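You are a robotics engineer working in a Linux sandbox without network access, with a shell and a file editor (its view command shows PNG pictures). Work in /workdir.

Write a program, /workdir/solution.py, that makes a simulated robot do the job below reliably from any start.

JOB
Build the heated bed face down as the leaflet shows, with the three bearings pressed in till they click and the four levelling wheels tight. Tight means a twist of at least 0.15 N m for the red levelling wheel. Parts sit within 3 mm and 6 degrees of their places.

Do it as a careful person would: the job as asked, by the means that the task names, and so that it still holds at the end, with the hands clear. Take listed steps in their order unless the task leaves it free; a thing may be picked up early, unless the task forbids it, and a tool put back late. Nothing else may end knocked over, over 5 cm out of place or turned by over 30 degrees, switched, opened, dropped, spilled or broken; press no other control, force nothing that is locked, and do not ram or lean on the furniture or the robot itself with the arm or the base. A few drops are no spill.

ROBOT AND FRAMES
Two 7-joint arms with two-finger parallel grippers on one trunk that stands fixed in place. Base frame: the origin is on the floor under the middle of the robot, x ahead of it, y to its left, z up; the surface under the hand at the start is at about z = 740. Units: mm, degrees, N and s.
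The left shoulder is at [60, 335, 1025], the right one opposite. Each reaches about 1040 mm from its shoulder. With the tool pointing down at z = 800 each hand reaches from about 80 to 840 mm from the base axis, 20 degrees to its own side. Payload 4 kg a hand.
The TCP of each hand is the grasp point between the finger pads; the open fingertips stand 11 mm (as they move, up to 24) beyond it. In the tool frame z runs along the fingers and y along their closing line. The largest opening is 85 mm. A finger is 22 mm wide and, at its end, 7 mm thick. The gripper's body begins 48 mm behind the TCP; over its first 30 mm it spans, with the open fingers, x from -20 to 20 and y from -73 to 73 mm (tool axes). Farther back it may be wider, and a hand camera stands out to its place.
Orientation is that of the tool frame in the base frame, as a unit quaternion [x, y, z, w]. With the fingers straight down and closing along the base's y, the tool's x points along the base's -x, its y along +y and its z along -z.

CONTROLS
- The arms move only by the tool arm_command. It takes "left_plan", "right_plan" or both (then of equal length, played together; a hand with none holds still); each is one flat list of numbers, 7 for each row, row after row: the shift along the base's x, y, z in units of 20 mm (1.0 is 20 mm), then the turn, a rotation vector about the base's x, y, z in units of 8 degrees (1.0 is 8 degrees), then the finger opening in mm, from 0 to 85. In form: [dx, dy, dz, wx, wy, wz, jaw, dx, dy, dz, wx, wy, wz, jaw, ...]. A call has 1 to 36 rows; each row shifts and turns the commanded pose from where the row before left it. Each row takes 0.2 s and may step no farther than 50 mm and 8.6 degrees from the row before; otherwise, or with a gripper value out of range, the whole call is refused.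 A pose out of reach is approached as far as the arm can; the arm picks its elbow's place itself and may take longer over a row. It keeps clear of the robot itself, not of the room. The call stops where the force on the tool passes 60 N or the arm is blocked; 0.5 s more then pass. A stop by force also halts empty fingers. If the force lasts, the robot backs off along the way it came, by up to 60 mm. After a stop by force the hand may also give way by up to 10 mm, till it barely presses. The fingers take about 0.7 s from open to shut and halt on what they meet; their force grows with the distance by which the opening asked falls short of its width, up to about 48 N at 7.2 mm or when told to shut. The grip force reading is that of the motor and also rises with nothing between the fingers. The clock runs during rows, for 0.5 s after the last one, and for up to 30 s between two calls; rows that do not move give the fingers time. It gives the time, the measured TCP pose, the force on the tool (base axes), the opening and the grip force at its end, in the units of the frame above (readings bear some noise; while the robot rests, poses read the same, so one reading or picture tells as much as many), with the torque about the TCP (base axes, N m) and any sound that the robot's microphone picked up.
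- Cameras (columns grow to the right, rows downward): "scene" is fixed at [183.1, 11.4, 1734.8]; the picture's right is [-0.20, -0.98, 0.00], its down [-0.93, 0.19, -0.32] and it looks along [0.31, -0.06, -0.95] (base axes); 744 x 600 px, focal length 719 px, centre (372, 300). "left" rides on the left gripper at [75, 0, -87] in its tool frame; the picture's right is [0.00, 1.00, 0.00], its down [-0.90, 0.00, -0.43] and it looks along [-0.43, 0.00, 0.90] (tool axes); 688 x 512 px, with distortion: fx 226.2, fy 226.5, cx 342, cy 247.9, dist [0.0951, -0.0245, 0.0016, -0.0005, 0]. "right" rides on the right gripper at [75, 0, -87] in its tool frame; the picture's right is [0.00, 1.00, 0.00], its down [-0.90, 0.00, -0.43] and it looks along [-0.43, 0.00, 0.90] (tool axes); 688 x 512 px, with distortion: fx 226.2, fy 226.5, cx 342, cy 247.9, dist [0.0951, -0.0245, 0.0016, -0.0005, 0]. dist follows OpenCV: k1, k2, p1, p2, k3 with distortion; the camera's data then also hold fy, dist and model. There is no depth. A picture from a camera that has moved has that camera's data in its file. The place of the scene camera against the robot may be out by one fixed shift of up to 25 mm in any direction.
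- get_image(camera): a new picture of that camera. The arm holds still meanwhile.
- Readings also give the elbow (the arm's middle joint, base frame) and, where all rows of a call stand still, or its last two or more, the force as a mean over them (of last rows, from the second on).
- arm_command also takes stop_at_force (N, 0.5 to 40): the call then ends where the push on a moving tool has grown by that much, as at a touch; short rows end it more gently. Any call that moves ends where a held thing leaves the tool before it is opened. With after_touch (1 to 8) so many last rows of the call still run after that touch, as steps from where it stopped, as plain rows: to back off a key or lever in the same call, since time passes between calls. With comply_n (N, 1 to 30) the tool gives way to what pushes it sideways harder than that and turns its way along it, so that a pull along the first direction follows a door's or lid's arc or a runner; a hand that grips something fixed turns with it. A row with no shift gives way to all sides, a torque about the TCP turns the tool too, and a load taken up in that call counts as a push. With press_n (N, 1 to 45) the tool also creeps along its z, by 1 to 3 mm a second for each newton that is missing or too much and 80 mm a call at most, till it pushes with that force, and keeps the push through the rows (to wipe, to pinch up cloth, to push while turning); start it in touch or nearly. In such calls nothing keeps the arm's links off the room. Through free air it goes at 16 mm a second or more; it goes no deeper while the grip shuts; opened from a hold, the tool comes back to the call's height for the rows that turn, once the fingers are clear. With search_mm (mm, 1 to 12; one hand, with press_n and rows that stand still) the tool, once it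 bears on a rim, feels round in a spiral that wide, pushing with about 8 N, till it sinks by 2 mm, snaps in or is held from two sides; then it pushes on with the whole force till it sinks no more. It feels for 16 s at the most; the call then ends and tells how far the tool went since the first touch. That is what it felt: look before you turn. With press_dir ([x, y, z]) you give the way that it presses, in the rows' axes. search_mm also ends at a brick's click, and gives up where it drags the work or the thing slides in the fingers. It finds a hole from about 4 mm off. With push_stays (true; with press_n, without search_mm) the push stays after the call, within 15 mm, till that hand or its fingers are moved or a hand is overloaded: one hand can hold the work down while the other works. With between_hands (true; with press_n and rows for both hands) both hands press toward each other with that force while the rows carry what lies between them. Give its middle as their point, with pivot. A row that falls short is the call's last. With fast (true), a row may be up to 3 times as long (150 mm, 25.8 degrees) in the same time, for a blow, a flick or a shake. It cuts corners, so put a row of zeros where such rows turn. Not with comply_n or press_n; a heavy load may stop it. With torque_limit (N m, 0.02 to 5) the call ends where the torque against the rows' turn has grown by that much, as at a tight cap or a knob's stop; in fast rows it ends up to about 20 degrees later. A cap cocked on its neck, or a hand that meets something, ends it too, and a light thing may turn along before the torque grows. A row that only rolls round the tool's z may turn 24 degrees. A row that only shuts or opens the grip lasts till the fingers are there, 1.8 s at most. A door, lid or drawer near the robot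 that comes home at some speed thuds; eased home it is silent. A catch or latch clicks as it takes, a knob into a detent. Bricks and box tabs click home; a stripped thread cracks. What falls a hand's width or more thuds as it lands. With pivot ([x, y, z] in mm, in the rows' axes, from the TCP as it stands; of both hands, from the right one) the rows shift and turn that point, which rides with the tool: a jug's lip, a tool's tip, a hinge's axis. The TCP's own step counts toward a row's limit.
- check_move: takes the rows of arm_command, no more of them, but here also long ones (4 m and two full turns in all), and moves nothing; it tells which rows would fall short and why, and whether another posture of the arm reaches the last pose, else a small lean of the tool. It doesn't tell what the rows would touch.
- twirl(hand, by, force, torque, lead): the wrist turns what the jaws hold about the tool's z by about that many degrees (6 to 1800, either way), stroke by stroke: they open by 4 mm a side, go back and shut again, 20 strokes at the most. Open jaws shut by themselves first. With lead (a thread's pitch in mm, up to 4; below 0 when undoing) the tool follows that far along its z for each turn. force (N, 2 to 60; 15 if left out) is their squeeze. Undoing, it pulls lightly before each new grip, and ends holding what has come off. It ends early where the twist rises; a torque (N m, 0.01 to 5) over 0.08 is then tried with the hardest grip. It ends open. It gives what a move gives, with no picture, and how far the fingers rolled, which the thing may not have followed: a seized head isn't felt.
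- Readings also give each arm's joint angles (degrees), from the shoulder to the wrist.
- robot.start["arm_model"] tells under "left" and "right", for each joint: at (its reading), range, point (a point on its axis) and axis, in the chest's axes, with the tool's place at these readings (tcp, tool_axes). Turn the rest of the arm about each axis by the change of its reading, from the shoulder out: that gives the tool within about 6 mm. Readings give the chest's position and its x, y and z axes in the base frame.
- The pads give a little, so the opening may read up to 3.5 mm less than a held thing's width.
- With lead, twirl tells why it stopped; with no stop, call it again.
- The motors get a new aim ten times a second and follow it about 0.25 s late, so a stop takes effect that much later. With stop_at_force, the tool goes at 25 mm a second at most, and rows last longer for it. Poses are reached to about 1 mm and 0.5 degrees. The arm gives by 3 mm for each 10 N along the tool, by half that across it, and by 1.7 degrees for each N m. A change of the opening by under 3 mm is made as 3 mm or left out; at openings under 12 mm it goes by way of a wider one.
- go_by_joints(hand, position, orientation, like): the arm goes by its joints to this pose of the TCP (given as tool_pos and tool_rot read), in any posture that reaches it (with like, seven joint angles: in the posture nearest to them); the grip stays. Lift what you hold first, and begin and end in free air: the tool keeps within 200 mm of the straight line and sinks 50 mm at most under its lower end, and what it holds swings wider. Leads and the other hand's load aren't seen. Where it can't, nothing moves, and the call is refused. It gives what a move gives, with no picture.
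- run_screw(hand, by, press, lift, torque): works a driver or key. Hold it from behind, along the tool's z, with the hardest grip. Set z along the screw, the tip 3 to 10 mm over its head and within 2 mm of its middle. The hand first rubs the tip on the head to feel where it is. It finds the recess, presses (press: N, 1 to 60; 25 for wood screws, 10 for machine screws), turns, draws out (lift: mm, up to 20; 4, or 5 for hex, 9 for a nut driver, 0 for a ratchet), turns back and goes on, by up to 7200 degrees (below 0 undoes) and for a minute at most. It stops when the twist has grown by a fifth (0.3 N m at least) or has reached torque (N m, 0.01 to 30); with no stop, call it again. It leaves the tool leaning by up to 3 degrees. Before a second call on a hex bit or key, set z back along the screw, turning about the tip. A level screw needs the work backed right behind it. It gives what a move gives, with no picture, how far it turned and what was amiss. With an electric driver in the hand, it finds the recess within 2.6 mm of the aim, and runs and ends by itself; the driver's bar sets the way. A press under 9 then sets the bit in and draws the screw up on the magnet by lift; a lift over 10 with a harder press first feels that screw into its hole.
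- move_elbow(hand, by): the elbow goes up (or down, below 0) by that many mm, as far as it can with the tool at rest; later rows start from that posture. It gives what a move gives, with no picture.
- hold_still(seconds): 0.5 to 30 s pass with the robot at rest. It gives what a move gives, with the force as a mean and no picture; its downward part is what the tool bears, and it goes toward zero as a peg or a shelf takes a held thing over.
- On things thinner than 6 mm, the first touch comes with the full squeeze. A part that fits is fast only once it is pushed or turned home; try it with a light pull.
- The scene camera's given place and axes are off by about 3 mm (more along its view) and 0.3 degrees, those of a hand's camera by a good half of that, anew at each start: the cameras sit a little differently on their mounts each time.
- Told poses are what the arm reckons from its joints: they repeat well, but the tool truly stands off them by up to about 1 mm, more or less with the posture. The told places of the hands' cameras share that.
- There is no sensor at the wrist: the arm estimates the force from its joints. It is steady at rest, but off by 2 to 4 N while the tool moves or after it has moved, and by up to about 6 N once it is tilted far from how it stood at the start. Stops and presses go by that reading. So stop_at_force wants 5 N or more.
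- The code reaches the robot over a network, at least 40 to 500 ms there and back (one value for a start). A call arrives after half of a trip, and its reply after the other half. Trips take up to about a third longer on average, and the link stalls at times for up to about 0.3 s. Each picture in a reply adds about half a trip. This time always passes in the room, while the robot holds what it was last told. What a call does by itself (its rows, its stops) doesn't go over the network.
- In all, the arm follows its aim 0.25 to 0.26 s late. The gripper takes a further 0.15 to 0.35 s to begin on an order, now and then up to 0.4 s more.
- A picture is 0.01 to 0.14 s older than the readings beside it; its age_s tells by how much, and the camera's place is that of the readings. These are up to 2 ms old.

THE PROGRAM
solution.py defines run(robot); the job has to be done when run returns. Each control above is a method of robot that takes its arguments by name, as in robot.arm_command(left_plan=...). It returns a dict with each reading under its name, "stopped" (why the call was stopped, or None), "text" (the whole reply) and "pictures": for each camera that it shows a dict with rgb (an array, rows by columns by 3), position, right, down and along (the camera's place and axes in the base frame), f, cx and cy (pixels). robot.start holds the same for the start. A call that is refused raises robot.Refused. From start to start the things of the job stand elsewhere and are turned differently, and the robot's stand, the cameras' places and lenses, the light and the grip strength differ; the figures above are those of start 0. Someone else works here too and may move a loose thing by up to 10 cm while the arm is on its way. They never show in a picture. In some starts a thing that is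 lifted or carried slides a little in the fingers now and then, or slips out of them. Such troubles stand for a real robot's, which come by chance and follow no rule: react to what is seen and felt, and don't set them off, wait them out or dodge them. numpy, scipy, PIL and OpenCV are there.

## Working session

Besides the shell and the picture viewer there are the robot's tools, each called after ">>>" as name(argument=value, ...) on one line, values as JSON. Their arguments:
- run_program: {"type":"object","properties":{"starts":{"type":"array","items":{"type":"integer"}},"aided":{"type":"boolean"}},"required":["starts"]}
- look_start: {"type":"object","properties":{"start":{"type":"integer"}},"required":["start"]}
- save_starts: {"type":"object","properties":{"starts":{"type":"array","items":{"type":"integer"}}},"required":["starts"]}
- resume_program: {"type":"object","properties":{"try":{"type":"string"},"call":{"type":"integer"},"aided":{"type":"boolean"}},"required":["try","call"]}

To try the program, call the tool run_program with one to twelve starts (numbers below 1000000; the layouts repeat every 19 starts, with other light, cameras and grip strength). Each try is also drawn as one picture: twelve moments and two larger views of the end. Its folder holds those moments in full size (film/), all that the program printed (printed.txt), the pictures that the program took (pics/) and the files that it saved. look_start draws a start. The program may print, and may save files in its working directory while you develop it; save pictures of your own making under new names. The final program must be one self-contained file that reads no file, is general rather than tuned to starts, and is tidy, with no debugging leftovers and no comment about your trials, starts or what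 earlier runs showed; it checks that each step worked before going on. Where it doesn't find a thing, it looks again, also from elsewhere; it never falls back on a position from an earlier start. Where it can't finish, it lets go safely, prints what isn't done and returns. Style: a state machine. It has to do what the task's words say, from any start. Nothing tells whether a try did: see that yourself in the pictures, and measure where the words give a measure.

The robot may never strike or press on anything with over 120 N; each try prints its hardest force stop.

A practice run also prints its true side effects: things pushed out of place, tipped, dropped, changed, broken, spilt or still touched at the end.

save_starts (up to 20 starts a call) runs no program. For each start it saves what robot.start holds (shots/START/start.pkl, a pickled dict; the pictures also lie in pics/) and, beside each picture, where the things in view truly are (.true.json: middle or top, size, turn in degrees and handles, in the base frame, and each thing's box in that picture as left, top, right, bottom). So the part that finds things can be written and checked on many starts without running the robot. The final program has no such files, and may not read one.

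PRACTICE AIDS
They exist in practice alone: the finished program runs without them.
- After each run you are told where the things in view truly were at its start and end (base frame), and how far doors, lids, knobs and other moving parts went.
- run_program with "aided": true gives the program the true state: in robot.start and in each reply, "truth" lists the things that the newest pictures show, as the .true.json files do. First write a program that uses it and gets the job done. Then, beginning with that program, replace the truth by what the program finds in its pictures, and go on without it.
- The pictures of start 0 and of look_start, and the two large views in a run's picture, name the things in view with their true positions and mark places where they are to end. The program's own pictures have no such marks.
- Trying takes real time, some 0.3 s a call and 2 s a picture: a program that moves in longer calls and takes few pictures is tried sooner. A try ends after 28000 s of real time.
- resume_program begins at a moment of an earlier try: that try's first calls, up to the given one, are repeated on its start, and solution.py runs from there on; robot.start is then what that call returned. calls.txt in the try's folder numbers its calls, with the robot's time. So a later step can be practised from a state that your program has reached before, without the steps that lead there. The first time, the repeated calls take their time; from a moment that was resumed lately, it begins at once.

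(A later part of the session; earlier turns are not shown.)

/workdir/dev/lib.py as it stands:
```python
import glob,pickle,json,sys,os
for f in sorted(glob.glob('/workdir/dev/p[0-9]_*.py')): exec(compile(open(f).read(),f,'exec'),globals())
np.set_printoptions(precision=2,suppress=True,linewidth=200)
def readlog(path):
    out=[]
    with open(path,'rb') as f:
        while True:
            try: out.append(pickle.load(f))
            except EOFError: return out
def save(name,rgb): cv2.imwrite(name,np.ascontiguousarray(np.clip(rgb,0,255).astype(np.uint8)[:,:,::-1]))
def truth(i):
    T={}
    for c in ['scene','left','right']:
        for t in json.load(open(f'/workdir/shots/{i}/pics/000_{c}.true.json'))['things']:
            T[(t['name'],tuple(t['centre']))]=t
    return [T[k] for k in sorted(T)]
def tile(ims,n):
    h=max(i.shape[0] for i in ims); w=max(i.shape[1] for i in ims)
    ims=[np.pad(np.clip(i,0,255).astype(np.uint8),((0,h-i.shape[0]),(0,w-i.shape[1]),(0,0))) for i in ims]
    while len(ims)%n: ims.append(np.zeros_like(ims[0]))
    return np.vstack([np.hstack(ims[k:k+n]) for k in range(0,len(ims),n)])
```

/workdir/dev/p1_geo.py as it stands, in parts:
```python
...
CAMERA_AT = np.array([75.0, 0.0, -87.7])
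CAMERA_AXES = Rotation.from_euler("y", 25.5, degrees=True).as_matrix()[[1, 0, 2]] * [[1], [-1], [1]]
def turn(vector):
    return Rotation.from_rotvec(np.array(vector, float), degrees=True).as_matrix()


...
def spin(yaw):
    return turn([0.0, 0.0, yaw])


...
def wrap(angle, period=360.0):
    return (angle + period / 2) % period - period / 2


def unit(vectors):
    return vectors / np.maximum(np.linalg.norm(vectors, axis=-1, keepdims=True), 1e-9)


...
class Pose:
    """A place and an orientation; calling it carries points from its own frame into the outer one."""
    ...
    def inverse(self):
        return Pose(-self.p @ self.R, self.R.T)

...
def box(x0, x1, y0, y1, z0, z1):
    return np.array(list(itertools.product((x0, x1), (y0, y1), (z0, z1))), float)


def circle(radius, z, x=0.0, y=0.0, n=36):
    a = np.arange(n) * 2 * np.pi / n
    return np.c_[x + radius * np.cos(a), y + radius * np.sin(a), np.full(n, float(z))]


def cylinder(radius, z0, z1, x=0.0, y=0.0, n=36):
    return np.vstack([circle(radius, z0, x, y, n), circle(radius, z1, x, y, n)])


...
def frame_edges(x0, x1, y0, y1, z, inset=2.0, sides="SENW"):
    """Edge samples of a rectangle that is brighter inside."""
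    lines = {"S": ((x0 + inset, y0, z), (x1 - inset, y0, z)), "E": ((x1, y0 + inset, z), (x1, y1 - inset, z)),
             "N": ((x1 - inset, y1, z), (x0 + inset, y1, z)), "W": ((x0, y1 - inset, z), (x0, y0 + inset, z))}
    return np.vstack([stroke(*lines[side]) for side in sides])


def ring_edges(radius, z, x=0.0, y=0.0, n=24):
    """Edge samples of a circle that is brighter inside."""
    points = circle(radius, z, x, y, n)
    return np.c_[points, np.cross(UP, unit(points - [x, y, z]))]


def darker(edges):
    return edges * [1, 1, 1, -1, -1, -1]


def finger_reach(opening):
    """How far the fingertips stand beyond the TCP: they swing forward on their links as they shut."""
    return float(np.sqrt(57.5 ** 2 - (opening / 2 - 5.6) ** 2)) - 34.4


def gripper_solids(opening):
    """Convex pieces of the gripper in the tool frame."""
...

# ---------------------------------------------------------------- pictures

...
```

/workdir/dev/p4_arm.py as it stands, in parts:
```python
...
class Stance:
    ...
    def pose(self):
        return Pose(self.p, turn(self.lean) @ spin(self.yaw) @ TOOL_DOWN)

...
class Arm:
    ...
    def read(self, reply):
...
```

View /workdir/tmp/a.png

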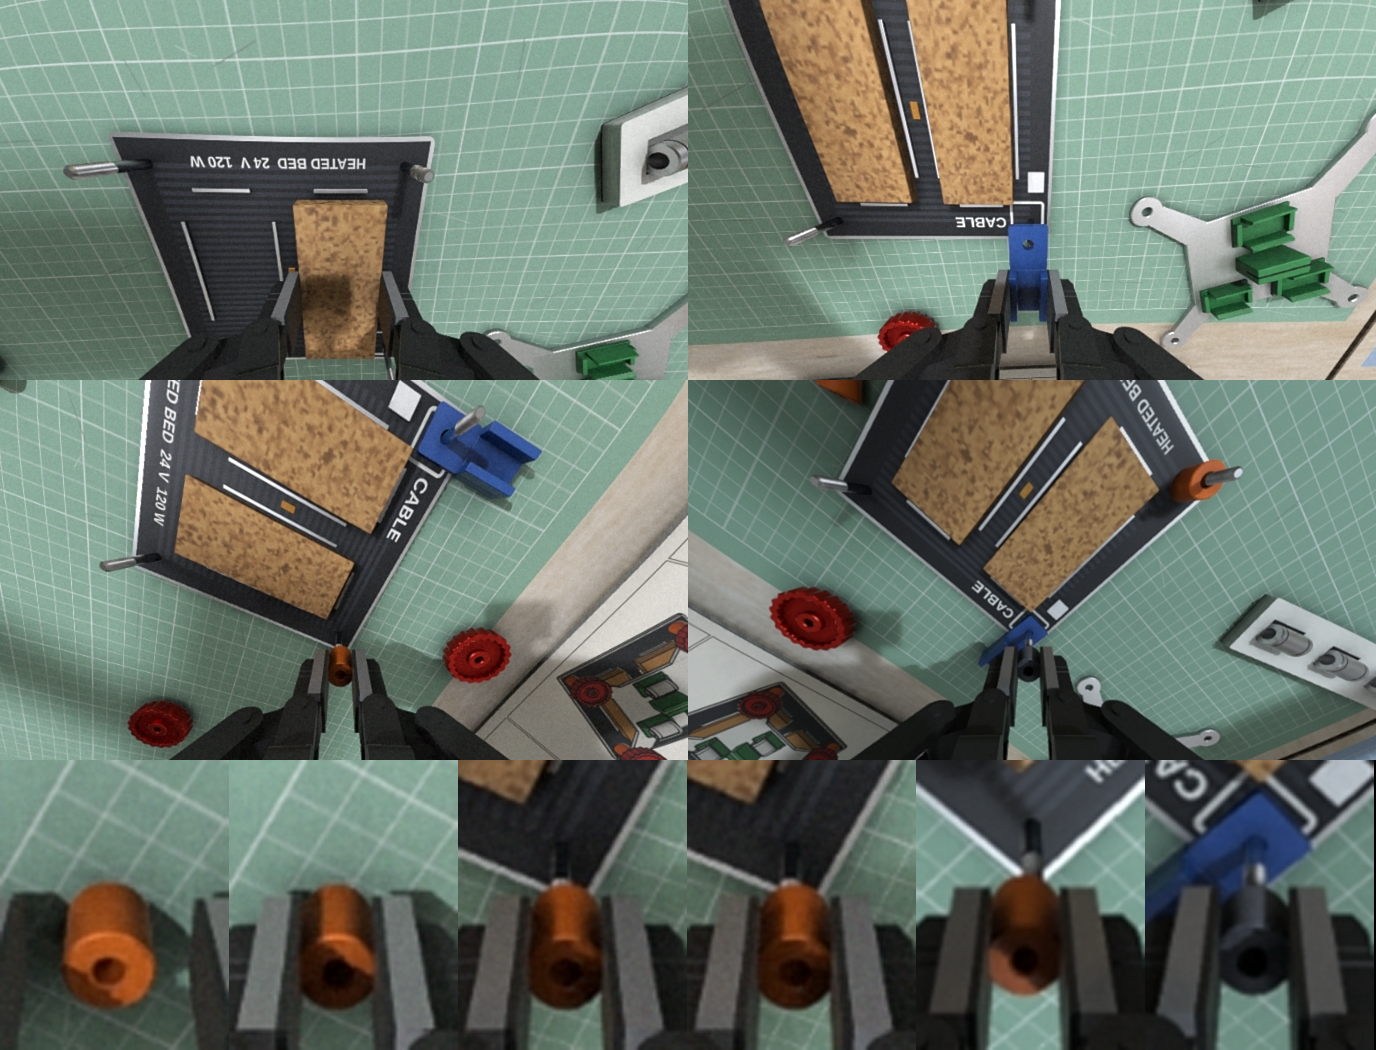

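```bash
cd /workdir/dev; python3 - <<'EOF'
s=open('p1_geo.py').read()
a=s.index("# ---------------------------------------------------------------- pictures")
s=s[:a].rstrip()+"\n"
s=s.replace("** 2)) - 34.4","** 2)) - 33.6")
open('p1_geo.py','w').write(s)
EOF
cat > p2_parts.py <<'EOF'


# ---------------------------------------------------------------- the parts

class Shape:
    """A part: convex solids of one colour, and marks (edges between light and dark) on its upper faces."""

    def __init__(self, name, colour, solids, marks=None, period=360.0):
        self.name, self.colour, self.solids, self.period = name, colour, solids, period
        self.marks = np.zeros((0, 6)) if marks is None else marks
        self.height = max(solid[:, 2].max() for solid in solids)


PLATE_TOP = 3.0
SCREW_TOP = 38.0
SCREWS = [np.array([x, y, 0.0]) for x, y in ((-62, 62), (62, 62), (62, -62), (-62, -62))]
HOLDERS = [np.array([x, y, 0.0]) for x, y in ((-23, 26), (23, 26), (0, -26))]


def plate_marks():
    marks = [darker(frame_edges(-72.8, 72.8, -72.8, 72.8, 3.1, inset=5))]
    marks += [frame_edges(x - 1.05, x + 1.05, -34, 34, 5.6, sides="EW") for x in (-53.5, -6.5, 6.5, 53.5)]
    marks += [frame_edges(x - 14, x + 14, y - 1.05, y + 1.05, 5.6, sides="NS") for x in (-30, 30) for y in (-50.5, 50.5)]
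    return np.vstack(marks)


def carriage_solids():
    solids = [box(-14, 14, -6, 6, 3, 22)]
    for x, y, _ in HOLDERS:
        solids += [box(x - 15, x + 15, y - 10.2, y + 10.2, 3, 8), box(x - 12, x + 12, y - 10.2, y + 10.2, 3, 14)]
    return solids


def carriage_marks():
    return np.vstack([darker(ring_edges(3.5, 3, x, y, 16)) for x, y, _ in SCREWS])


PLATE = Shape("plate", "dark", [box(-75, 75, -75, 75, 0, PLATE_TOP)], plate_marks())
PAD = Shape("cork pad", "cork", [box(-21, 21, -48, 48, 0, 10)], period=180.0)
BRACKET = Shape("cable bracket", "blue", [box(-10, 10, -10, 14, 0, 4), box(-10, 10, 14, 42, 0, 8),
                                          box(-10, -6, 14, 42, 0, 17), box(6, 10, 14, 42, 0, 17)])
LONG_SPACER = Shape("long spacer", "orange", [cylinder(8, 0, 18)], period=0.0)
SHORT_SPACER = Shape("short spacer", "grey", [cylinder(8, 0, 14)], period=0.0)
CARRIAGE = Shape("carriage", "green", carriage_solids(), carriage_marks())
WHEEL = Shape("levelling wheel", "red", [cylinder(20.4, 0, 13, n=60), cylinder(7, 0, 15)],
              darker(ring_edges(2.9, 15, n=16)), period=0.0)
EOF
cat > p3_see.py <<'EOF'


# ---------------------------------------------------------------- pictures

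MAT_CHROMA = np.array([-0.19, -0.08])
# Hue, its tolerance, and the least and greatest saturation, in the plane of log(red/green), log(blue/green).
COLOURS = {"red": (-4, 20, 0.65, 9), "orange": (-42, 19, 0.58, 9), "cork": (-54, 22, 0.24, 0.85),
           "blue": (122, 28, 0.33, 9), "green": (-146, 22, 0.45, 9), "grey": (118, 48, 0.035, 0.36),
           "mat": (-157, 38, 0.08, 0.45), "wood": (-55, 45, 0.035, 0.26)}


def chroma_of(rgb):
    logs = np.log(rgb + 6.0)
    return logs[..., [0, 2]] - logs[..., 1:2]


def white_balance(rgb):
    """Channel gains that give the cutting mat its known colour."""
    patch = cv2.blur(rgb[20:rgb.shape[0] // 2].astype(np.float32), (5, 5)).reshape(-1, 3)
    chroma = chroma_of(patch[(patch[:, 1] > 60) & (patch[:, 1] < 245)])
    mat = chroma[(np.abs(chroma - [-0.3, -0.11]) < [0.2, 0.22]).all(1)]
    if len(mat) < 2000:
        return np.ones(3)
    red, blue = np.exp(MAT_CHROMA - np.median(mat, 0))
    return np.array([red, 1.0, blue])


def ramp(values, start, end):
    return np.clip((values - start) / (end - start), 0, 1)


class View:
    """A picture of a hand camera, with the pose of the tool and the corrected pose of the camera."""

    def __init__(self, picture, opening, mount, gains):
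        self.opening = opening
        self.focal = np.array([picture["f"], picture.get("fy", picture["f"])], float)
        self.centre = np.array([picture["cx"], picture["cy"]], float)
        self.dist = np.array(picture.get("dist", np.zeros(5)), float)
        self.rgb = cv2.GaussianBlur(picture["rgb"].astype(np.float32) * np.float32(gains), (0, 0), 0.6)
        self.size = self.rgb.shape[1::-1]
        axes = np.array([picture["right"], picture["down"], picture["along"]], float)
        R = Rotation.from_matrix(axes.T @ CAMERA_AXES).as_matrix()
        self.tool = Pose(np.asarray(picture["position"], float) - R @ CAMERA_AT, R)
        self.set_mount(mount)
        self.hidden = self.cover([self.tool(s) for s in gripper_solids(opening)], 1)
        self.layers = {}

    def set_mount(self, mount):
        self.camera = self.tool * Pose(CAMERA_AT + mount[:3], turn(mount[3:]) @ CAMERA_AXES.T)

    def project(self, points):
        local = (np.asarray(points, float) - self.camera.p) @ self.camera.R
        flat = local[..., :2] / np.maximum(local[..., 2:], 1.0)
        length = np.maximum(np.linalg.norm(flat, axis=-1, keepdims=True), 1.9)
        return self.centre + self.focal * self.distort(flat * 1.9 / length) * np.minimum(length / 1.9, 5.0)

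    def distort(self, flat):
        k1, k2, p1, p2, k3 = self.dist
        x, y = flat[..., 0], flat[..., 1]
        r2 = x * x + y * y
        scale = 1 + r2 * (k1 + r2 * (k2 + r2 * k3))
        return np.stack([x * scale + 2 * p1 * x * y + p2 * (r2 + 2 * x * x),
                         y * scale + p1 * (r2 + 2 * y * y) + 2 * p2 * x * y], -1)

    def inside(self, pixels, margin=3):
        return np.all((pixels >= margin) & (pixels <= np.array(self.size) - 1 - margin), axis=-1)

    def cover(self, solids, grow=0):
        """Mask of the pixels that the convex solids fill."""
        mask = np.zeros(self.size[::-1], np.uint8)
        for solid in solids:
            hull = cv2.convexHull(self.project(solid).astype(np.float32))
            cv2.fillConvexPoly(mask, np.round(hull * 8).astype(np.int32), 1, shift=3)
        return cv2.dilate(mask, np.ones((2 * grow + 1, 2 * grow + 1), np.uint8)) > 0

    @staticmethod
    def sample(layer, pixels):
        pixels = pixels.astype(np.float32)
        grid = pixels if pixels.ndim == 3 else pixels[None]
        if grid.size == 0:
            return np.zeros(pixels.shape[:-1] + layer.shape[2:], np.float32)
        values = cv2.remap(layer, grid[..., 0], grid[..., 1], cv2.INTER_LINEAR, borderMode=cv2.BORDER_REPLICATE)
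        return values if pixels.ndim == 3 else values[0]

    def open_to(self, pixels, hidden=None):
        hidden = self.hidden if hidden is None else self.hidden | hidden
        return self.inside(pixels) & (self.sample(hidden.view(np.uint8), pixels) == 0)

    def layer(self, name):
        """Brightness, or how much each pixel has the named colour (0 to 1)."""
        if name not in self.layers:
            if name == "light":
                self.layers[name] = self.rgb.mean(2)
            elif name == "chroma":
                a, b = np.moveaxis(chroma_of(cv2.GaussianBlur(self.rgb, (0, 0), 0.6)), -1, 0)
                self.layers[name] = np.degrees(np.arctan2(b, a)), np.hypot(a, b)
            else:
                hue, saturation = self.layer("chroma")
                wanted, tolerance, least, most = COLOURS[name]
                self.layers[name] = (ramp(np.abs(wrap(hue - wanted)), 1.25 * tolerance, 0.75 * tolerance)
                                     * ramp(saturation, 0.75 * least, 1.25 * least)
                                     * ramp(saturation, 1.15 * most, 0.85 * most)).astype(np.float32)
        return self.layers[name]


def carried(pose, edges):
    return np.c_[pose(edges[:, :3]), edges[:, 3:] @ pose.R.T]


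def find_edges(view, edges, reach, colour=None, hidden=None):
    """Looks across each edge sample for its step in the picture: to the brighter side, or into the colour.

    Gives which samples are in sight, which were found, and for all their pixels and normals.
    """
    pixels = view.project(edges[:, :3])
    along = unit(view.project(edges[:, :3] + 0.3 * edges[:, 3:]) - pixels)
    normals = np.c_[along[:, 1], -along[:, 0]]
    steps = np.arange(-reach - 1, reach + 1.01, 0.5)
    across = pixels[:, None] + steps[:, None] * normals[:, None]
    half = 0.6 * normals[:, None]
    change = view.sample(view.rgb, across + half) - view.sample(view.rgb, across - half)
    if colour is None:
        slopes, weights = change.mean(2), 1.0
    else:
        layer = view.layer(colour)
        slopes = np.linalg.norm(change, axis=2) / 1.5
        weights = ramp(view.sample(layer, across + 3 * half) - view.sample(layer, across - 3 * half), 0.15, 0.8)[:, 1:-1]
    slopes = ndimage.convolve1d(slopes, [0.25, 0.5, 0.25], axis=1, mode="nearest")
    peaks = (slopes[:, 1:-1] >= slopes[:, :-2]) & (slopes[:, 1:-1] > slopes[:, 2:])
    merit = np.where(peaks, slopes[:, 1:-1], 0) * weights * np.exp(-0.5 * (steps[1:-1] / reach) ** 2)
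    best, rows = merit.argmax(1) + 1, np.arange(len(edges))
    before, peak, after = slopes[rows, best - 1], slopes[rows, best], slopes[rows, best + 1]
    offsets = steps[best] + np.clip(0.25 * (before - after) / np.minimum(before - 2 * peak + after, -1e-6), -0.5, 0.5)
    seen = view.open_to(pixels + normals, hidden) & view.open_to(pixels - normals, hidden)
    return seen, seen & (merit.max(1, initial=0) > 2.5), pixels + offsets[:, None] * normals, normals


def outline(view, shape, pose):
    """Edge samples, in the part's frame, along its outline as this view shows it."""
    corners = [view.project(pose(solid)) for solid in shape.solids]
    hulls = [cv2.convexHull(c.astype(np.float32), clockwise=True, returnPoints=False)[:, 0] for c in corners]
    samples = []
    for k, (solid, pixels, hull) in enumerate(zip(shape.solids, corners, hulls)):
        ring = np.r_[hull, hull[:1]]
        run = np.r_[0, np.cumsum(np.linalg.norm(np.diff(pixels[ring], axis=0), axis=1))]
        marks = np.arange(0.5, run[-1], max(1.5, run[-1] / 160))
        side = np.searchsorted(run, marks) - 1
        part = ((marks - run[side]) / (run[side + 1] - run[side]))[:, None]
        a, b = solid[ring[side]], solid[ring[side + 1]]
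        edges = np.c_[a + (b - a) * part, unit(b - a)]
        spots = view.project(pose(edges[:, :3]))
        along = unit(pixels[ring[side + 1]] - pixels[ring[side]])
        beyond = spots + np.c_[-along[:, 1], along[:, 0]]
        keep = np.ones(len(edges), bool)
        for j, (other, other_hull) in enumerate(zip(corners, hulls)):
            if j != k:
                polygon = other[other_hull]
                sides, offsets = np.roll(polygon, -1, 0) - polygon, beyond[:, None] - polygon
                keep &= (sides[:, 0] * offsets[..., 1] - sides[:, 1] * offsets[..., 0] > 0).any(1)
        samples.append(edges[keep])
    return np.vstack(samples)


class Sighting:
    """A part's pose as fitted to a picture; support is the share of its visible edges that agree with it."""

    def __init__(self, shape, pose, support, count, spread):
        self.shape, self.pose, self.support, self.count, self.spread = shape, pose, support, count, spread


ON_BENCH = (20, 20, 0.01, 0.01, 0.01, 30)


def fit(view, shape, pose, freedom=ON_BENCH, reaches=(5, 3, 2, 1.5), hidden=None, frame=None):
    """Fits a part's edges to the picture. freedom tells how far it may shift and turn along the frame's axes."""
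    axes = np.eye(3) if frame is None else frame
    centre = pose([0, 0, shape.height / 2])
    stiffness = np.diag(1 / np.array(freedom, float) ** 2)
    if shape.period == 0 and frame is None:
        stiffness[5, 5] = 1e4

    def posed(x):
        R = turn(axes @ x[3:])
        return Pose(centre + axes @ x[:3] + R @ (pose.p - centre), R @ pose.R)

    x, normal = np.zeros(6), stiffness
    for reach in reaches:
        now = posed(x)
        groups = [(shape.marks, None)] if len(shape.marks) else []
        if shape.colour in COLOURS:
            groups.append((outline(view, shape, now), shape.colour))
        results = [find_edges(view, carried(now, edges), reach, colour, hidden) for edges, colour in groups]
        seen, found, pixels, normals = (np.concatenate(parts) for parts in zip(*results))
        points = np.vstack([edges[:, :3] for edges, _ in groups])[found]

        def misses(y):
            return ((view.project(posed(y)(points)) - pixels[found]) * normals[found]).sum(1)

        for scale in (reach / 2, reach / 3, reach / 4):
            miss = misses(x)
            slope = np.stack([(misses(x + 0.02 * step) - miss) / 0.02 for step in np.eye(6)], 1)
            weighted = slope.T / (1 + (miss / scale) ** 2) / 0.8 ** 2
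            normal = weighted @ slope + stiffness
            x = x - np.linalg.solve(normal, weighted @ miss + stiffness @ x)
    count = int((np.abs(misses(x)) < 0.8).sum())
    return Sighting(shape, posed(x), count / max(int(seen.sum()), 1), count, np.sqrt(np.diag(np.linalg.inv(normal))))
EOF
cat >> lib.py <<'EOF'
class Run:
    def __init__(s,path):
        s.L=readlog(path+'/log.pkl'); s.gains={h:white_balance(s.L[0][2]['pictures'][h]['rgb']) if h in s.L[0][2].get('pictures',{}) else np.ones(3) for h in ('left','right')}
        s.mount={'left':np.zeros(6),'right':np.zeros(6)}
        if os.path.exists(path+'/state.pkl'):
            st=pickle.load(open(path+'/state.pkl','rb')); s.mount=st['mount']; s.gains=st['gains']
        s.pics=[i for i,(n,k,d) in enumerate(s.L) if n=='get_image']
    def view(s,i):
        n,k,d=s.L[i]; h=k['camera']; j=i
        while h+'_grip_width' not in s.L[j][2]: j-=1
        return View(d['pictures'][h],s.L[j][2][h+'_grip_width'],s.mount[h],s.gains[h])
    def truth(s,i,name): return [t for t in s.L[i][2]['truth'] if name in t['name']]
def overlay(v,shape,pose,size=None,zoom=4,gain=1.3,hidden=None):
    E=[(shape.marks,None)] if len(shape.marks) else []
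    if shape.colour in COLOURS: E.append((outline(v,shape,pose),shape.colour))
    allp=v.project(pose(np.vstack([e[:,:3] for e,_ in E]))); c=(allp.min(0)+allp.max(0))/2
    if size is None: size=int((allp.max(0)-allp.min(0)).max()+16)
    zoom=zoom if zoom<20 else zoom/size
    o=np.round(c-size/2); M=np.array([[zoom,0,-o[0]*zoom],[0,zoom,-o[1]*zoom]])
    im=cv2.warpAffine(np.clip(v.rgb*gain,0,255),M,(int(size*zoom),)*2,flags=cv2.INTER_CUBIC)
    for e,col in E:
        seen,found,px,n=find_edges(v,carried(pose,e),1.5,col,hidden); q=v.project(pose(e[:,:3]))
        for s_,f,p,qq in zip(seen,found,px,q):
            if s_: cv2.circle(im,tuple(np.round((qq-o)*zoom).astype(int).tolist()),1,(255,255,0) if f and np.linalg.norm(p-qq)<0.8 else (255,0,255),-1)
    return im
EOF
cat > t1.py <<'EOF'
from lib import *
r=Run('/workdir/runs/007_start17'); r.mount={'left':np.array([-0.72,1.1,-0.7,0.04,-0.16,-0.01]),'right':np.array([-0.96,0.63,3.1,-0.24,-0.09,0.11])}
ims=[]
for sh,P,idx in ((PAD,Pose([647,-116,740],spin(-116)),(3,5,7,9)),(BRACKET,Pose([421,-144,740],spin(-178))*Pose([0,-16,0]),(31,33,35,37,41)),(LONG_SPACER,Pose([396,-12,740]),(52,54,56,58,62)),(LONG_SPACER,Pose([425,249,740]),(95,97,99,101,105)),(SHORT_SPACER,Pose([377,190,740]),(116,118,120,122,126))):
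    for k,i in enumerate(idx):
        v=r.view(i)
        if k<3: s=fit(v,sh,P); P=s.pose; held=v.tool.inverse()*P; print(sh.name,i,P.p,round(P.yaw,2),'sup %.2f'%s.support,s.count,'held',held.p)
        else:
            s=fit(v,sh,v.tool*held,freedom=(2,1,0.01,0.01,0.01,2 if sh.period else .01),frame=v.tool.R,reaches=(3,2,1.5)); print('    ',i,'sup %.2f'%s.support,s.count,'held',(v.tool.inverse()*s.pose).p,s.spread[:3])
        if k in (0,2,3,4) and (sh!=PAD or k<9): ims.append(overlay(v,sh,s.pose,zoom=280))
    while len(ims)%4: ims.append(ims[-1]*0)
save('/workdir/tmp/a.png',tile(ims,4).transpose(0,1,2))
EOF
python3 t1.py
```

```text
cork pad 3 [ 646.95 -116.19  740.  ] -116.47 sup 0.81 130 held [56.98 -0.27 75.09]
cork pad 5 [ 647.23 -116.44  740.  ] -116.38 sup 0.93 149 held [-0.23 -0.1  23.74]
cork pad 7 [ 647.08 -116.69  740.  ] -116.35 sup 0.96 118 held [-0.23 -0.28 24.05]
     9 sup 0.96 118 held [-0.27 -0.25 24.05] [0.07 0.06 0.01]
cable bracket 31 [ 419.87 -128.73  740.  ] -177.97 sup 0.92 194 held [80.53 -0.42 75.4 ]
cable bracket 33 [ 420.46 -130.    740.  ] -178.41 sup 0.63 138 held [24.14 -0.11 28.33]
cable bracket 35 [ 420.4  -130.09  740.  ] -178.39 sup 0.63 77 held [24.15 -0.2  28.52]
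     37 sup 0.68 81 held [24.08 -0.23 28.52] [0.09 0.1  0.01]
     41 sup 0.66 80 held [24.15 -0.23 28.52] [0.09 0.09 0.01]
long spacer 52 [396.54 -12.5  740.  ] -0.0 sup 0.93 57 held [55.24  0.33 74.74]
long spacer 54 [396.56 -12.57 740.  ] -0.0 sup 0.80 64 held [ 0.21 -0.14 31.04]
long spacer 56 [395.02 -13.53 740.  ] -0.0 sup 0.65 20 held [-0.17 -1.42 30.98]
     58 sup 0.64 21 held [-0.15 -1.6  30.98] [0.16 0.18 0.01]
     62 sup 0.61 19 held [-0.05 -1.41 30.98] [0.16 0.24 0.01]
long spacer 95 [424.72 248.54 740.  ] 0.0 sup 0.97 57 held [54.33  0.06 74.86]
long spacer 97 [424.7  248.58 740.  ] 0.0 sup 0.40 31 held [ 0.07  0.36 30.72]
long spacer 99 [425.07 249.22 740.  ] 0.0 sup 0.39 11 held [-0.65  0.38 30.83]
     101 sup 0.46 13 held [-0.79  0.21 30.83] [0.2  0.44 0.01]
     105 sup 0.68 19 held [-0.14  1.27 30.83] [0.17 0.24 0.01]
short spacer 116 [375.22 190.93 740.  ] -0.0 sup 0.56 32 held [52.25  1.52 75.45]
short spacer 118 [376.   189.69 740.  ] -0.0 sup 0.47 34 held [-0.86  0.98 27.94]
short spacer 120 [376.94 189.77 740.  ] -0.0 sup 0.48 13 held [-0.27  0.18 28.01]
     122 sup 0.41 11 held [-0.32  0.26 28.01] [0.21 0.49 0.01]
     126 sup 0.52 14 held [-0.58  0.85 28.01] [0.19 0.37 0.01]
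```

```bash
cd /workdir; ls; ls dev; wc -l dev/*.py; cat dev/mk.sh; ls runs | head -50
```

```text
__pycache__
dev
pics
runs
shots
solution.py
start0
tmp
ba_fing.py
ba_plate.py
col.py
e1.py
geo.py
lib.py
mini.py
mk.sh
p0_head.py
p1_geo.py
p2_parts.py
p3_see.py
p4_arm.py
t1.py
x_exp.py
x_log.py
   48 dev/ba_fing.py
   48 dev/ba_plate.py
   27 dev/col.py
   34 dev/e1.py
   60 dev/geo.py
   46 dev/lib.py
   36 dev/mini.py
   11 dev/p0_head.py
  128 dev/p1_geo.py
   46 dev/p2_parts.py
  207 dev/p3_see.py
  110 dev/p4_arm.py
   12 dev/t1.py
   35 dev/x_exp.py
   27 dev/x_log.py
  875 total
#!/bin/bash
cd /workdir/dev; cat p[0-9]_*.py "$@" > ../solution.py; python3 -m py_compile ../solution.py; date
002_start3
003_start3
004_start3
005_start17
005_start6
007_start17
```

```bash
cd /workdir/dev; cat p0_head.py p1_geo.py p2_parts.py
```

```text
"""Builds the heated bed of the leaflet: cork pads, cable bracket, spacers, carriage, bearings, wheels.

Lengths are in mm, angles in degrees, places in the robot's base frame.
"""
import itertools

import cv2
import numpy as np
from scipy import ndimage
from scipy.optimize import least_squares
from scipy.spatial.transform import Rotation


# ---------------------------------------------------------------- geometry

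UP = np.array([0.0, 0.0, 1.0])
TOOL_DOWN = np.diag([-1.0, 1.0, -1.0])
CAMERA_AT = np.array([75.0, 0.0, -87.7])
CAMERA_AXES = Rotation.from_euler("y", 25.5, degrees=True).as_matrix()[[1, 0, 2]] * [[1], [-1], [1]]


def turn(vector):
    return Rotation.from_rotvec(np.array(vector, float), degrees=True).as_matrix()


def turn_vector(matrix):
    return Rotation.from_matrix(matrix).as_rotvec(degrees=True)


def spin(yaw):
    return turn([0.0, 0.0, yaw])


def heading(yaw):
    return np.array([np.cos(np.radians(yaw)), np.sin(np.radians(yaw)), 0.0])


def bearing_of(vector):
    return float(np.degrees(np.arctan2(vector[1], vector[0])))


def wrap(angle, period=360.0):
    return (angle + period / 2) % period - period / 2


def unit(vectors):
    return vectors / np.maximum(np.linalg.norm(vectors, axis=-1, keepdims=True), 1e-9)


def apart(a, b):
    """Distance in the bench's plane."""
    return float(np.hypot(a[0] - b[0], a[1] - b[1]))


def at_height(point, z):
    return np.array([point[0], point[1], z], float)


class Pose:
    """A place and an orientation; calling it carries points from its own frame into the outer one."""

    def __init__(self, p, R=None):
        self.p = np.array(p, float)
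        self.R = np.eye(3) if R is None else R

    def __call__(self, points):
        return np.asarray(points, float) @ self.R.T + self.p

    def __mul__(self, other):
        return Pose(self(other.p), self.R @ other.R)

    def inverse(self):
        return Pose(-self.p @ self.R, self.R.T)

    def moved(self, shift=(0, 0, 0), by=(0, 0, 0)):
        return Pose(self.p + shift, turn(by) @ self.R)

    @property
    def yaw(self):
        return bearing_of(self.R[:, 0])

    @property
    def tilt(self):
        return float(np.degrees(np.arccos(np.clip(self.R[2, 2], -1, 1))))


def box(x0, x1, y0, y1, z0, z1):
    return np.array(list(itertools.product((x0, x1), (y0, y1), (z0, z1))), float)


def circle(radius, z, x=0.0, y=0.0, n=36):
    a = np.arange(n) * 2 * np.pi / n
    return np.c_[x + radius * np.cos(a), y + radius * np.sin(a), np.full(n, float(z))]


def cylinder(radius, z0, z1, x=0.0, y=0.0, n=36):
    return np.vstack([circle(radius, z0, x, y, n), circle(radius, z1, x, y, n)])


def stroke(a, b, step=2.5):
    """Edge samples (place, direction) from a to b; seen from above, the brighter side is on the left."""
    a, b = np.array(a, float), np.array(b, float)
    n = max(2, int(np.linalg.norm(b - a) / step))
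    return np.c_[a + np.outer((np.arange(n) + 0.5) / n, b - a), np.tile(unit(b - a), (n, 1))]


def frame_edges(x0, x1, y0, y1, z, inset=2.0, sides="SENW"):
    """Edge samples of a rectangle that is brighter inside."""
    lines = {"S": ((x0 + inset, y0, z), (x1 - inset, y0, z)), "E": ((x1, y0 + inset, z), (x1, y1 - inset, z)),
             "N": ((x1 - inset, y1, z), (x0 + inset, y1, z)), "W": ((x0, y1 - inset, z), (x0, y0 + inset, z))}
    return np.vstack([stroke(*lines[side]) for side in sides])


def ring_edges(radius, z, x=0.0, y=0.0, n=24):
    """Edge samples of a circle that is brighter inside."""
    points = circle(radius, z, x, y, n)
    return np.c_[points, np.cross(UP, unit(points - [x, y, z]))]


def darker(edges):
    return edges * [1, 1, 1, -1, -1, -1]


def finger_reach(opening):
    """How far the fingertips stand beyond the TCP: they swing forward on their links as they shut."""
    return float(np.sqrt(57.5 ** 2 - (opening / 2 - 5.6) ** 2)) - 33.6


def gripper_solids(opening):
    """Convex pieces of the gripper in the tool frame."""
    tip, half = finger_reach(opening), opening / 2
    solids = [box(-18, 18, -38, 38, -80, -50)]
    for side in (1, -1):
        pad = box(-11, 11, half, half + 7, tip - 38, tip)
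        back = np.vstack([box(-8, 8, half + 6, half + 13, tip - 7, tip - 7), box(-8, 8, half + 6, half + 15, tip - 38, tip - 38)])
        heel = np.vstack([box(-14, 14, half + 3, half + 26, tip - 36, tip - 36), box(-19, 19, half - 2, half + 32, tip - 52, tip - 44)])
        links = np.vstack([box(-19, 19, half - 2, half + 32, tip - 52, tip - 44), box(-19, 19, 3, 72, -80, -75)])
        solids += [piece * [1, side, 1] for piece in (pad, back, heel, links)]
    return solids


# ---------------------------------------------------------------- the parts

class Shape:
    """A part: convex solids of one colour, and marks (edges between light and dark) on its upper faces."""

    def __init__(self, name, colour, solids, marks=None, period=360.0):
        self.name, self.colour, self.solids, self.period = name, colour, solids, period
        self.marks = np.zeros((0, 6)) if marks is None else marks
        self.height = max(solid[:, 2].max() for solid in solids)


PLATE_TOP = 3.0
SCREW_TOP = 38.0
SCREWS = [np.array([x, y, 0.0]) for x, y in ((-62, 62), (62, 62), (62, -62), (-62, -62))]
HOLDERS = [np.array([x, y, 0.0]) for x, y in ((-23, 26), (23, 26), (0, -26))]


def plate_marks():
    marks = [darker(frame_edges(-72.8, 72.8, -72.8, 72.8, 3.1, inset=5))]
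    marks += [frame_edges(x - 1.05, x + 1.05, -34, 34, 5.6, sides="EW") for x in (-53.5, -6.5, 6.5, 53.5)]
    marks += [frame_edges(x - 14, x + 14, y - 1.05, y + 1.05, 5.6, sides="NS") for x in (-30, 30) for y in (-50.5, 50.5)]
    return np.vstack(marks)


def carriage_solids():
    solids = [box(-14, 14, -6, 6, 3, 22)]
    for x, y, _ in HOLDERS:
        solids += [box(x - 15, x + 15, y - 10.2, y + 10.2, 3, 8), box(x - 12, x + 12, y - 10.2, y + 10.2, 3, 14)]
    return solids


def carriage_marks():
    return np.vstack([darker(ring_edges(3.5, 3, x, y, 16)) for x, y, _ in SCREWS])


PLATE = Shape("plate", "dark", [box(-75, 75, -75, 75, 0, PLATE_TOP)], plate_marks())
PAD = Shape("cork pad", "cork", [box(-21, 21, -48, 48, 0, 10)], period=180.0)
BRACKET = Shape("cable bracket", "blue", [box(-10, 10, -10, 14, 0, 4), box(-10, 10, 14, 42, 0, 8),
                                          box(-10, -6, 14, 42, 0, 17), box(6, 10, 14, 42, 0, 17)])
LONG_SPACER = Shape("long spacer", "orange", [cylinder(8, 0, 18)], period=0.0)
SHORT_SPACER = Shape("short spacer", "grey", [cylinder(8, 0, 14)], period=0.0)
CARRIAGE = Shape("carriage", "green", carriage_solids(), carriage_marks())
WHEEL = Shape("levelling wheel", "red", [cylinder(20.4, 0, 13, n=60), cylinder(7, 0, 15)],
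              darker(ring_edges(2.9, 15, n=16)), period=0.0)
```

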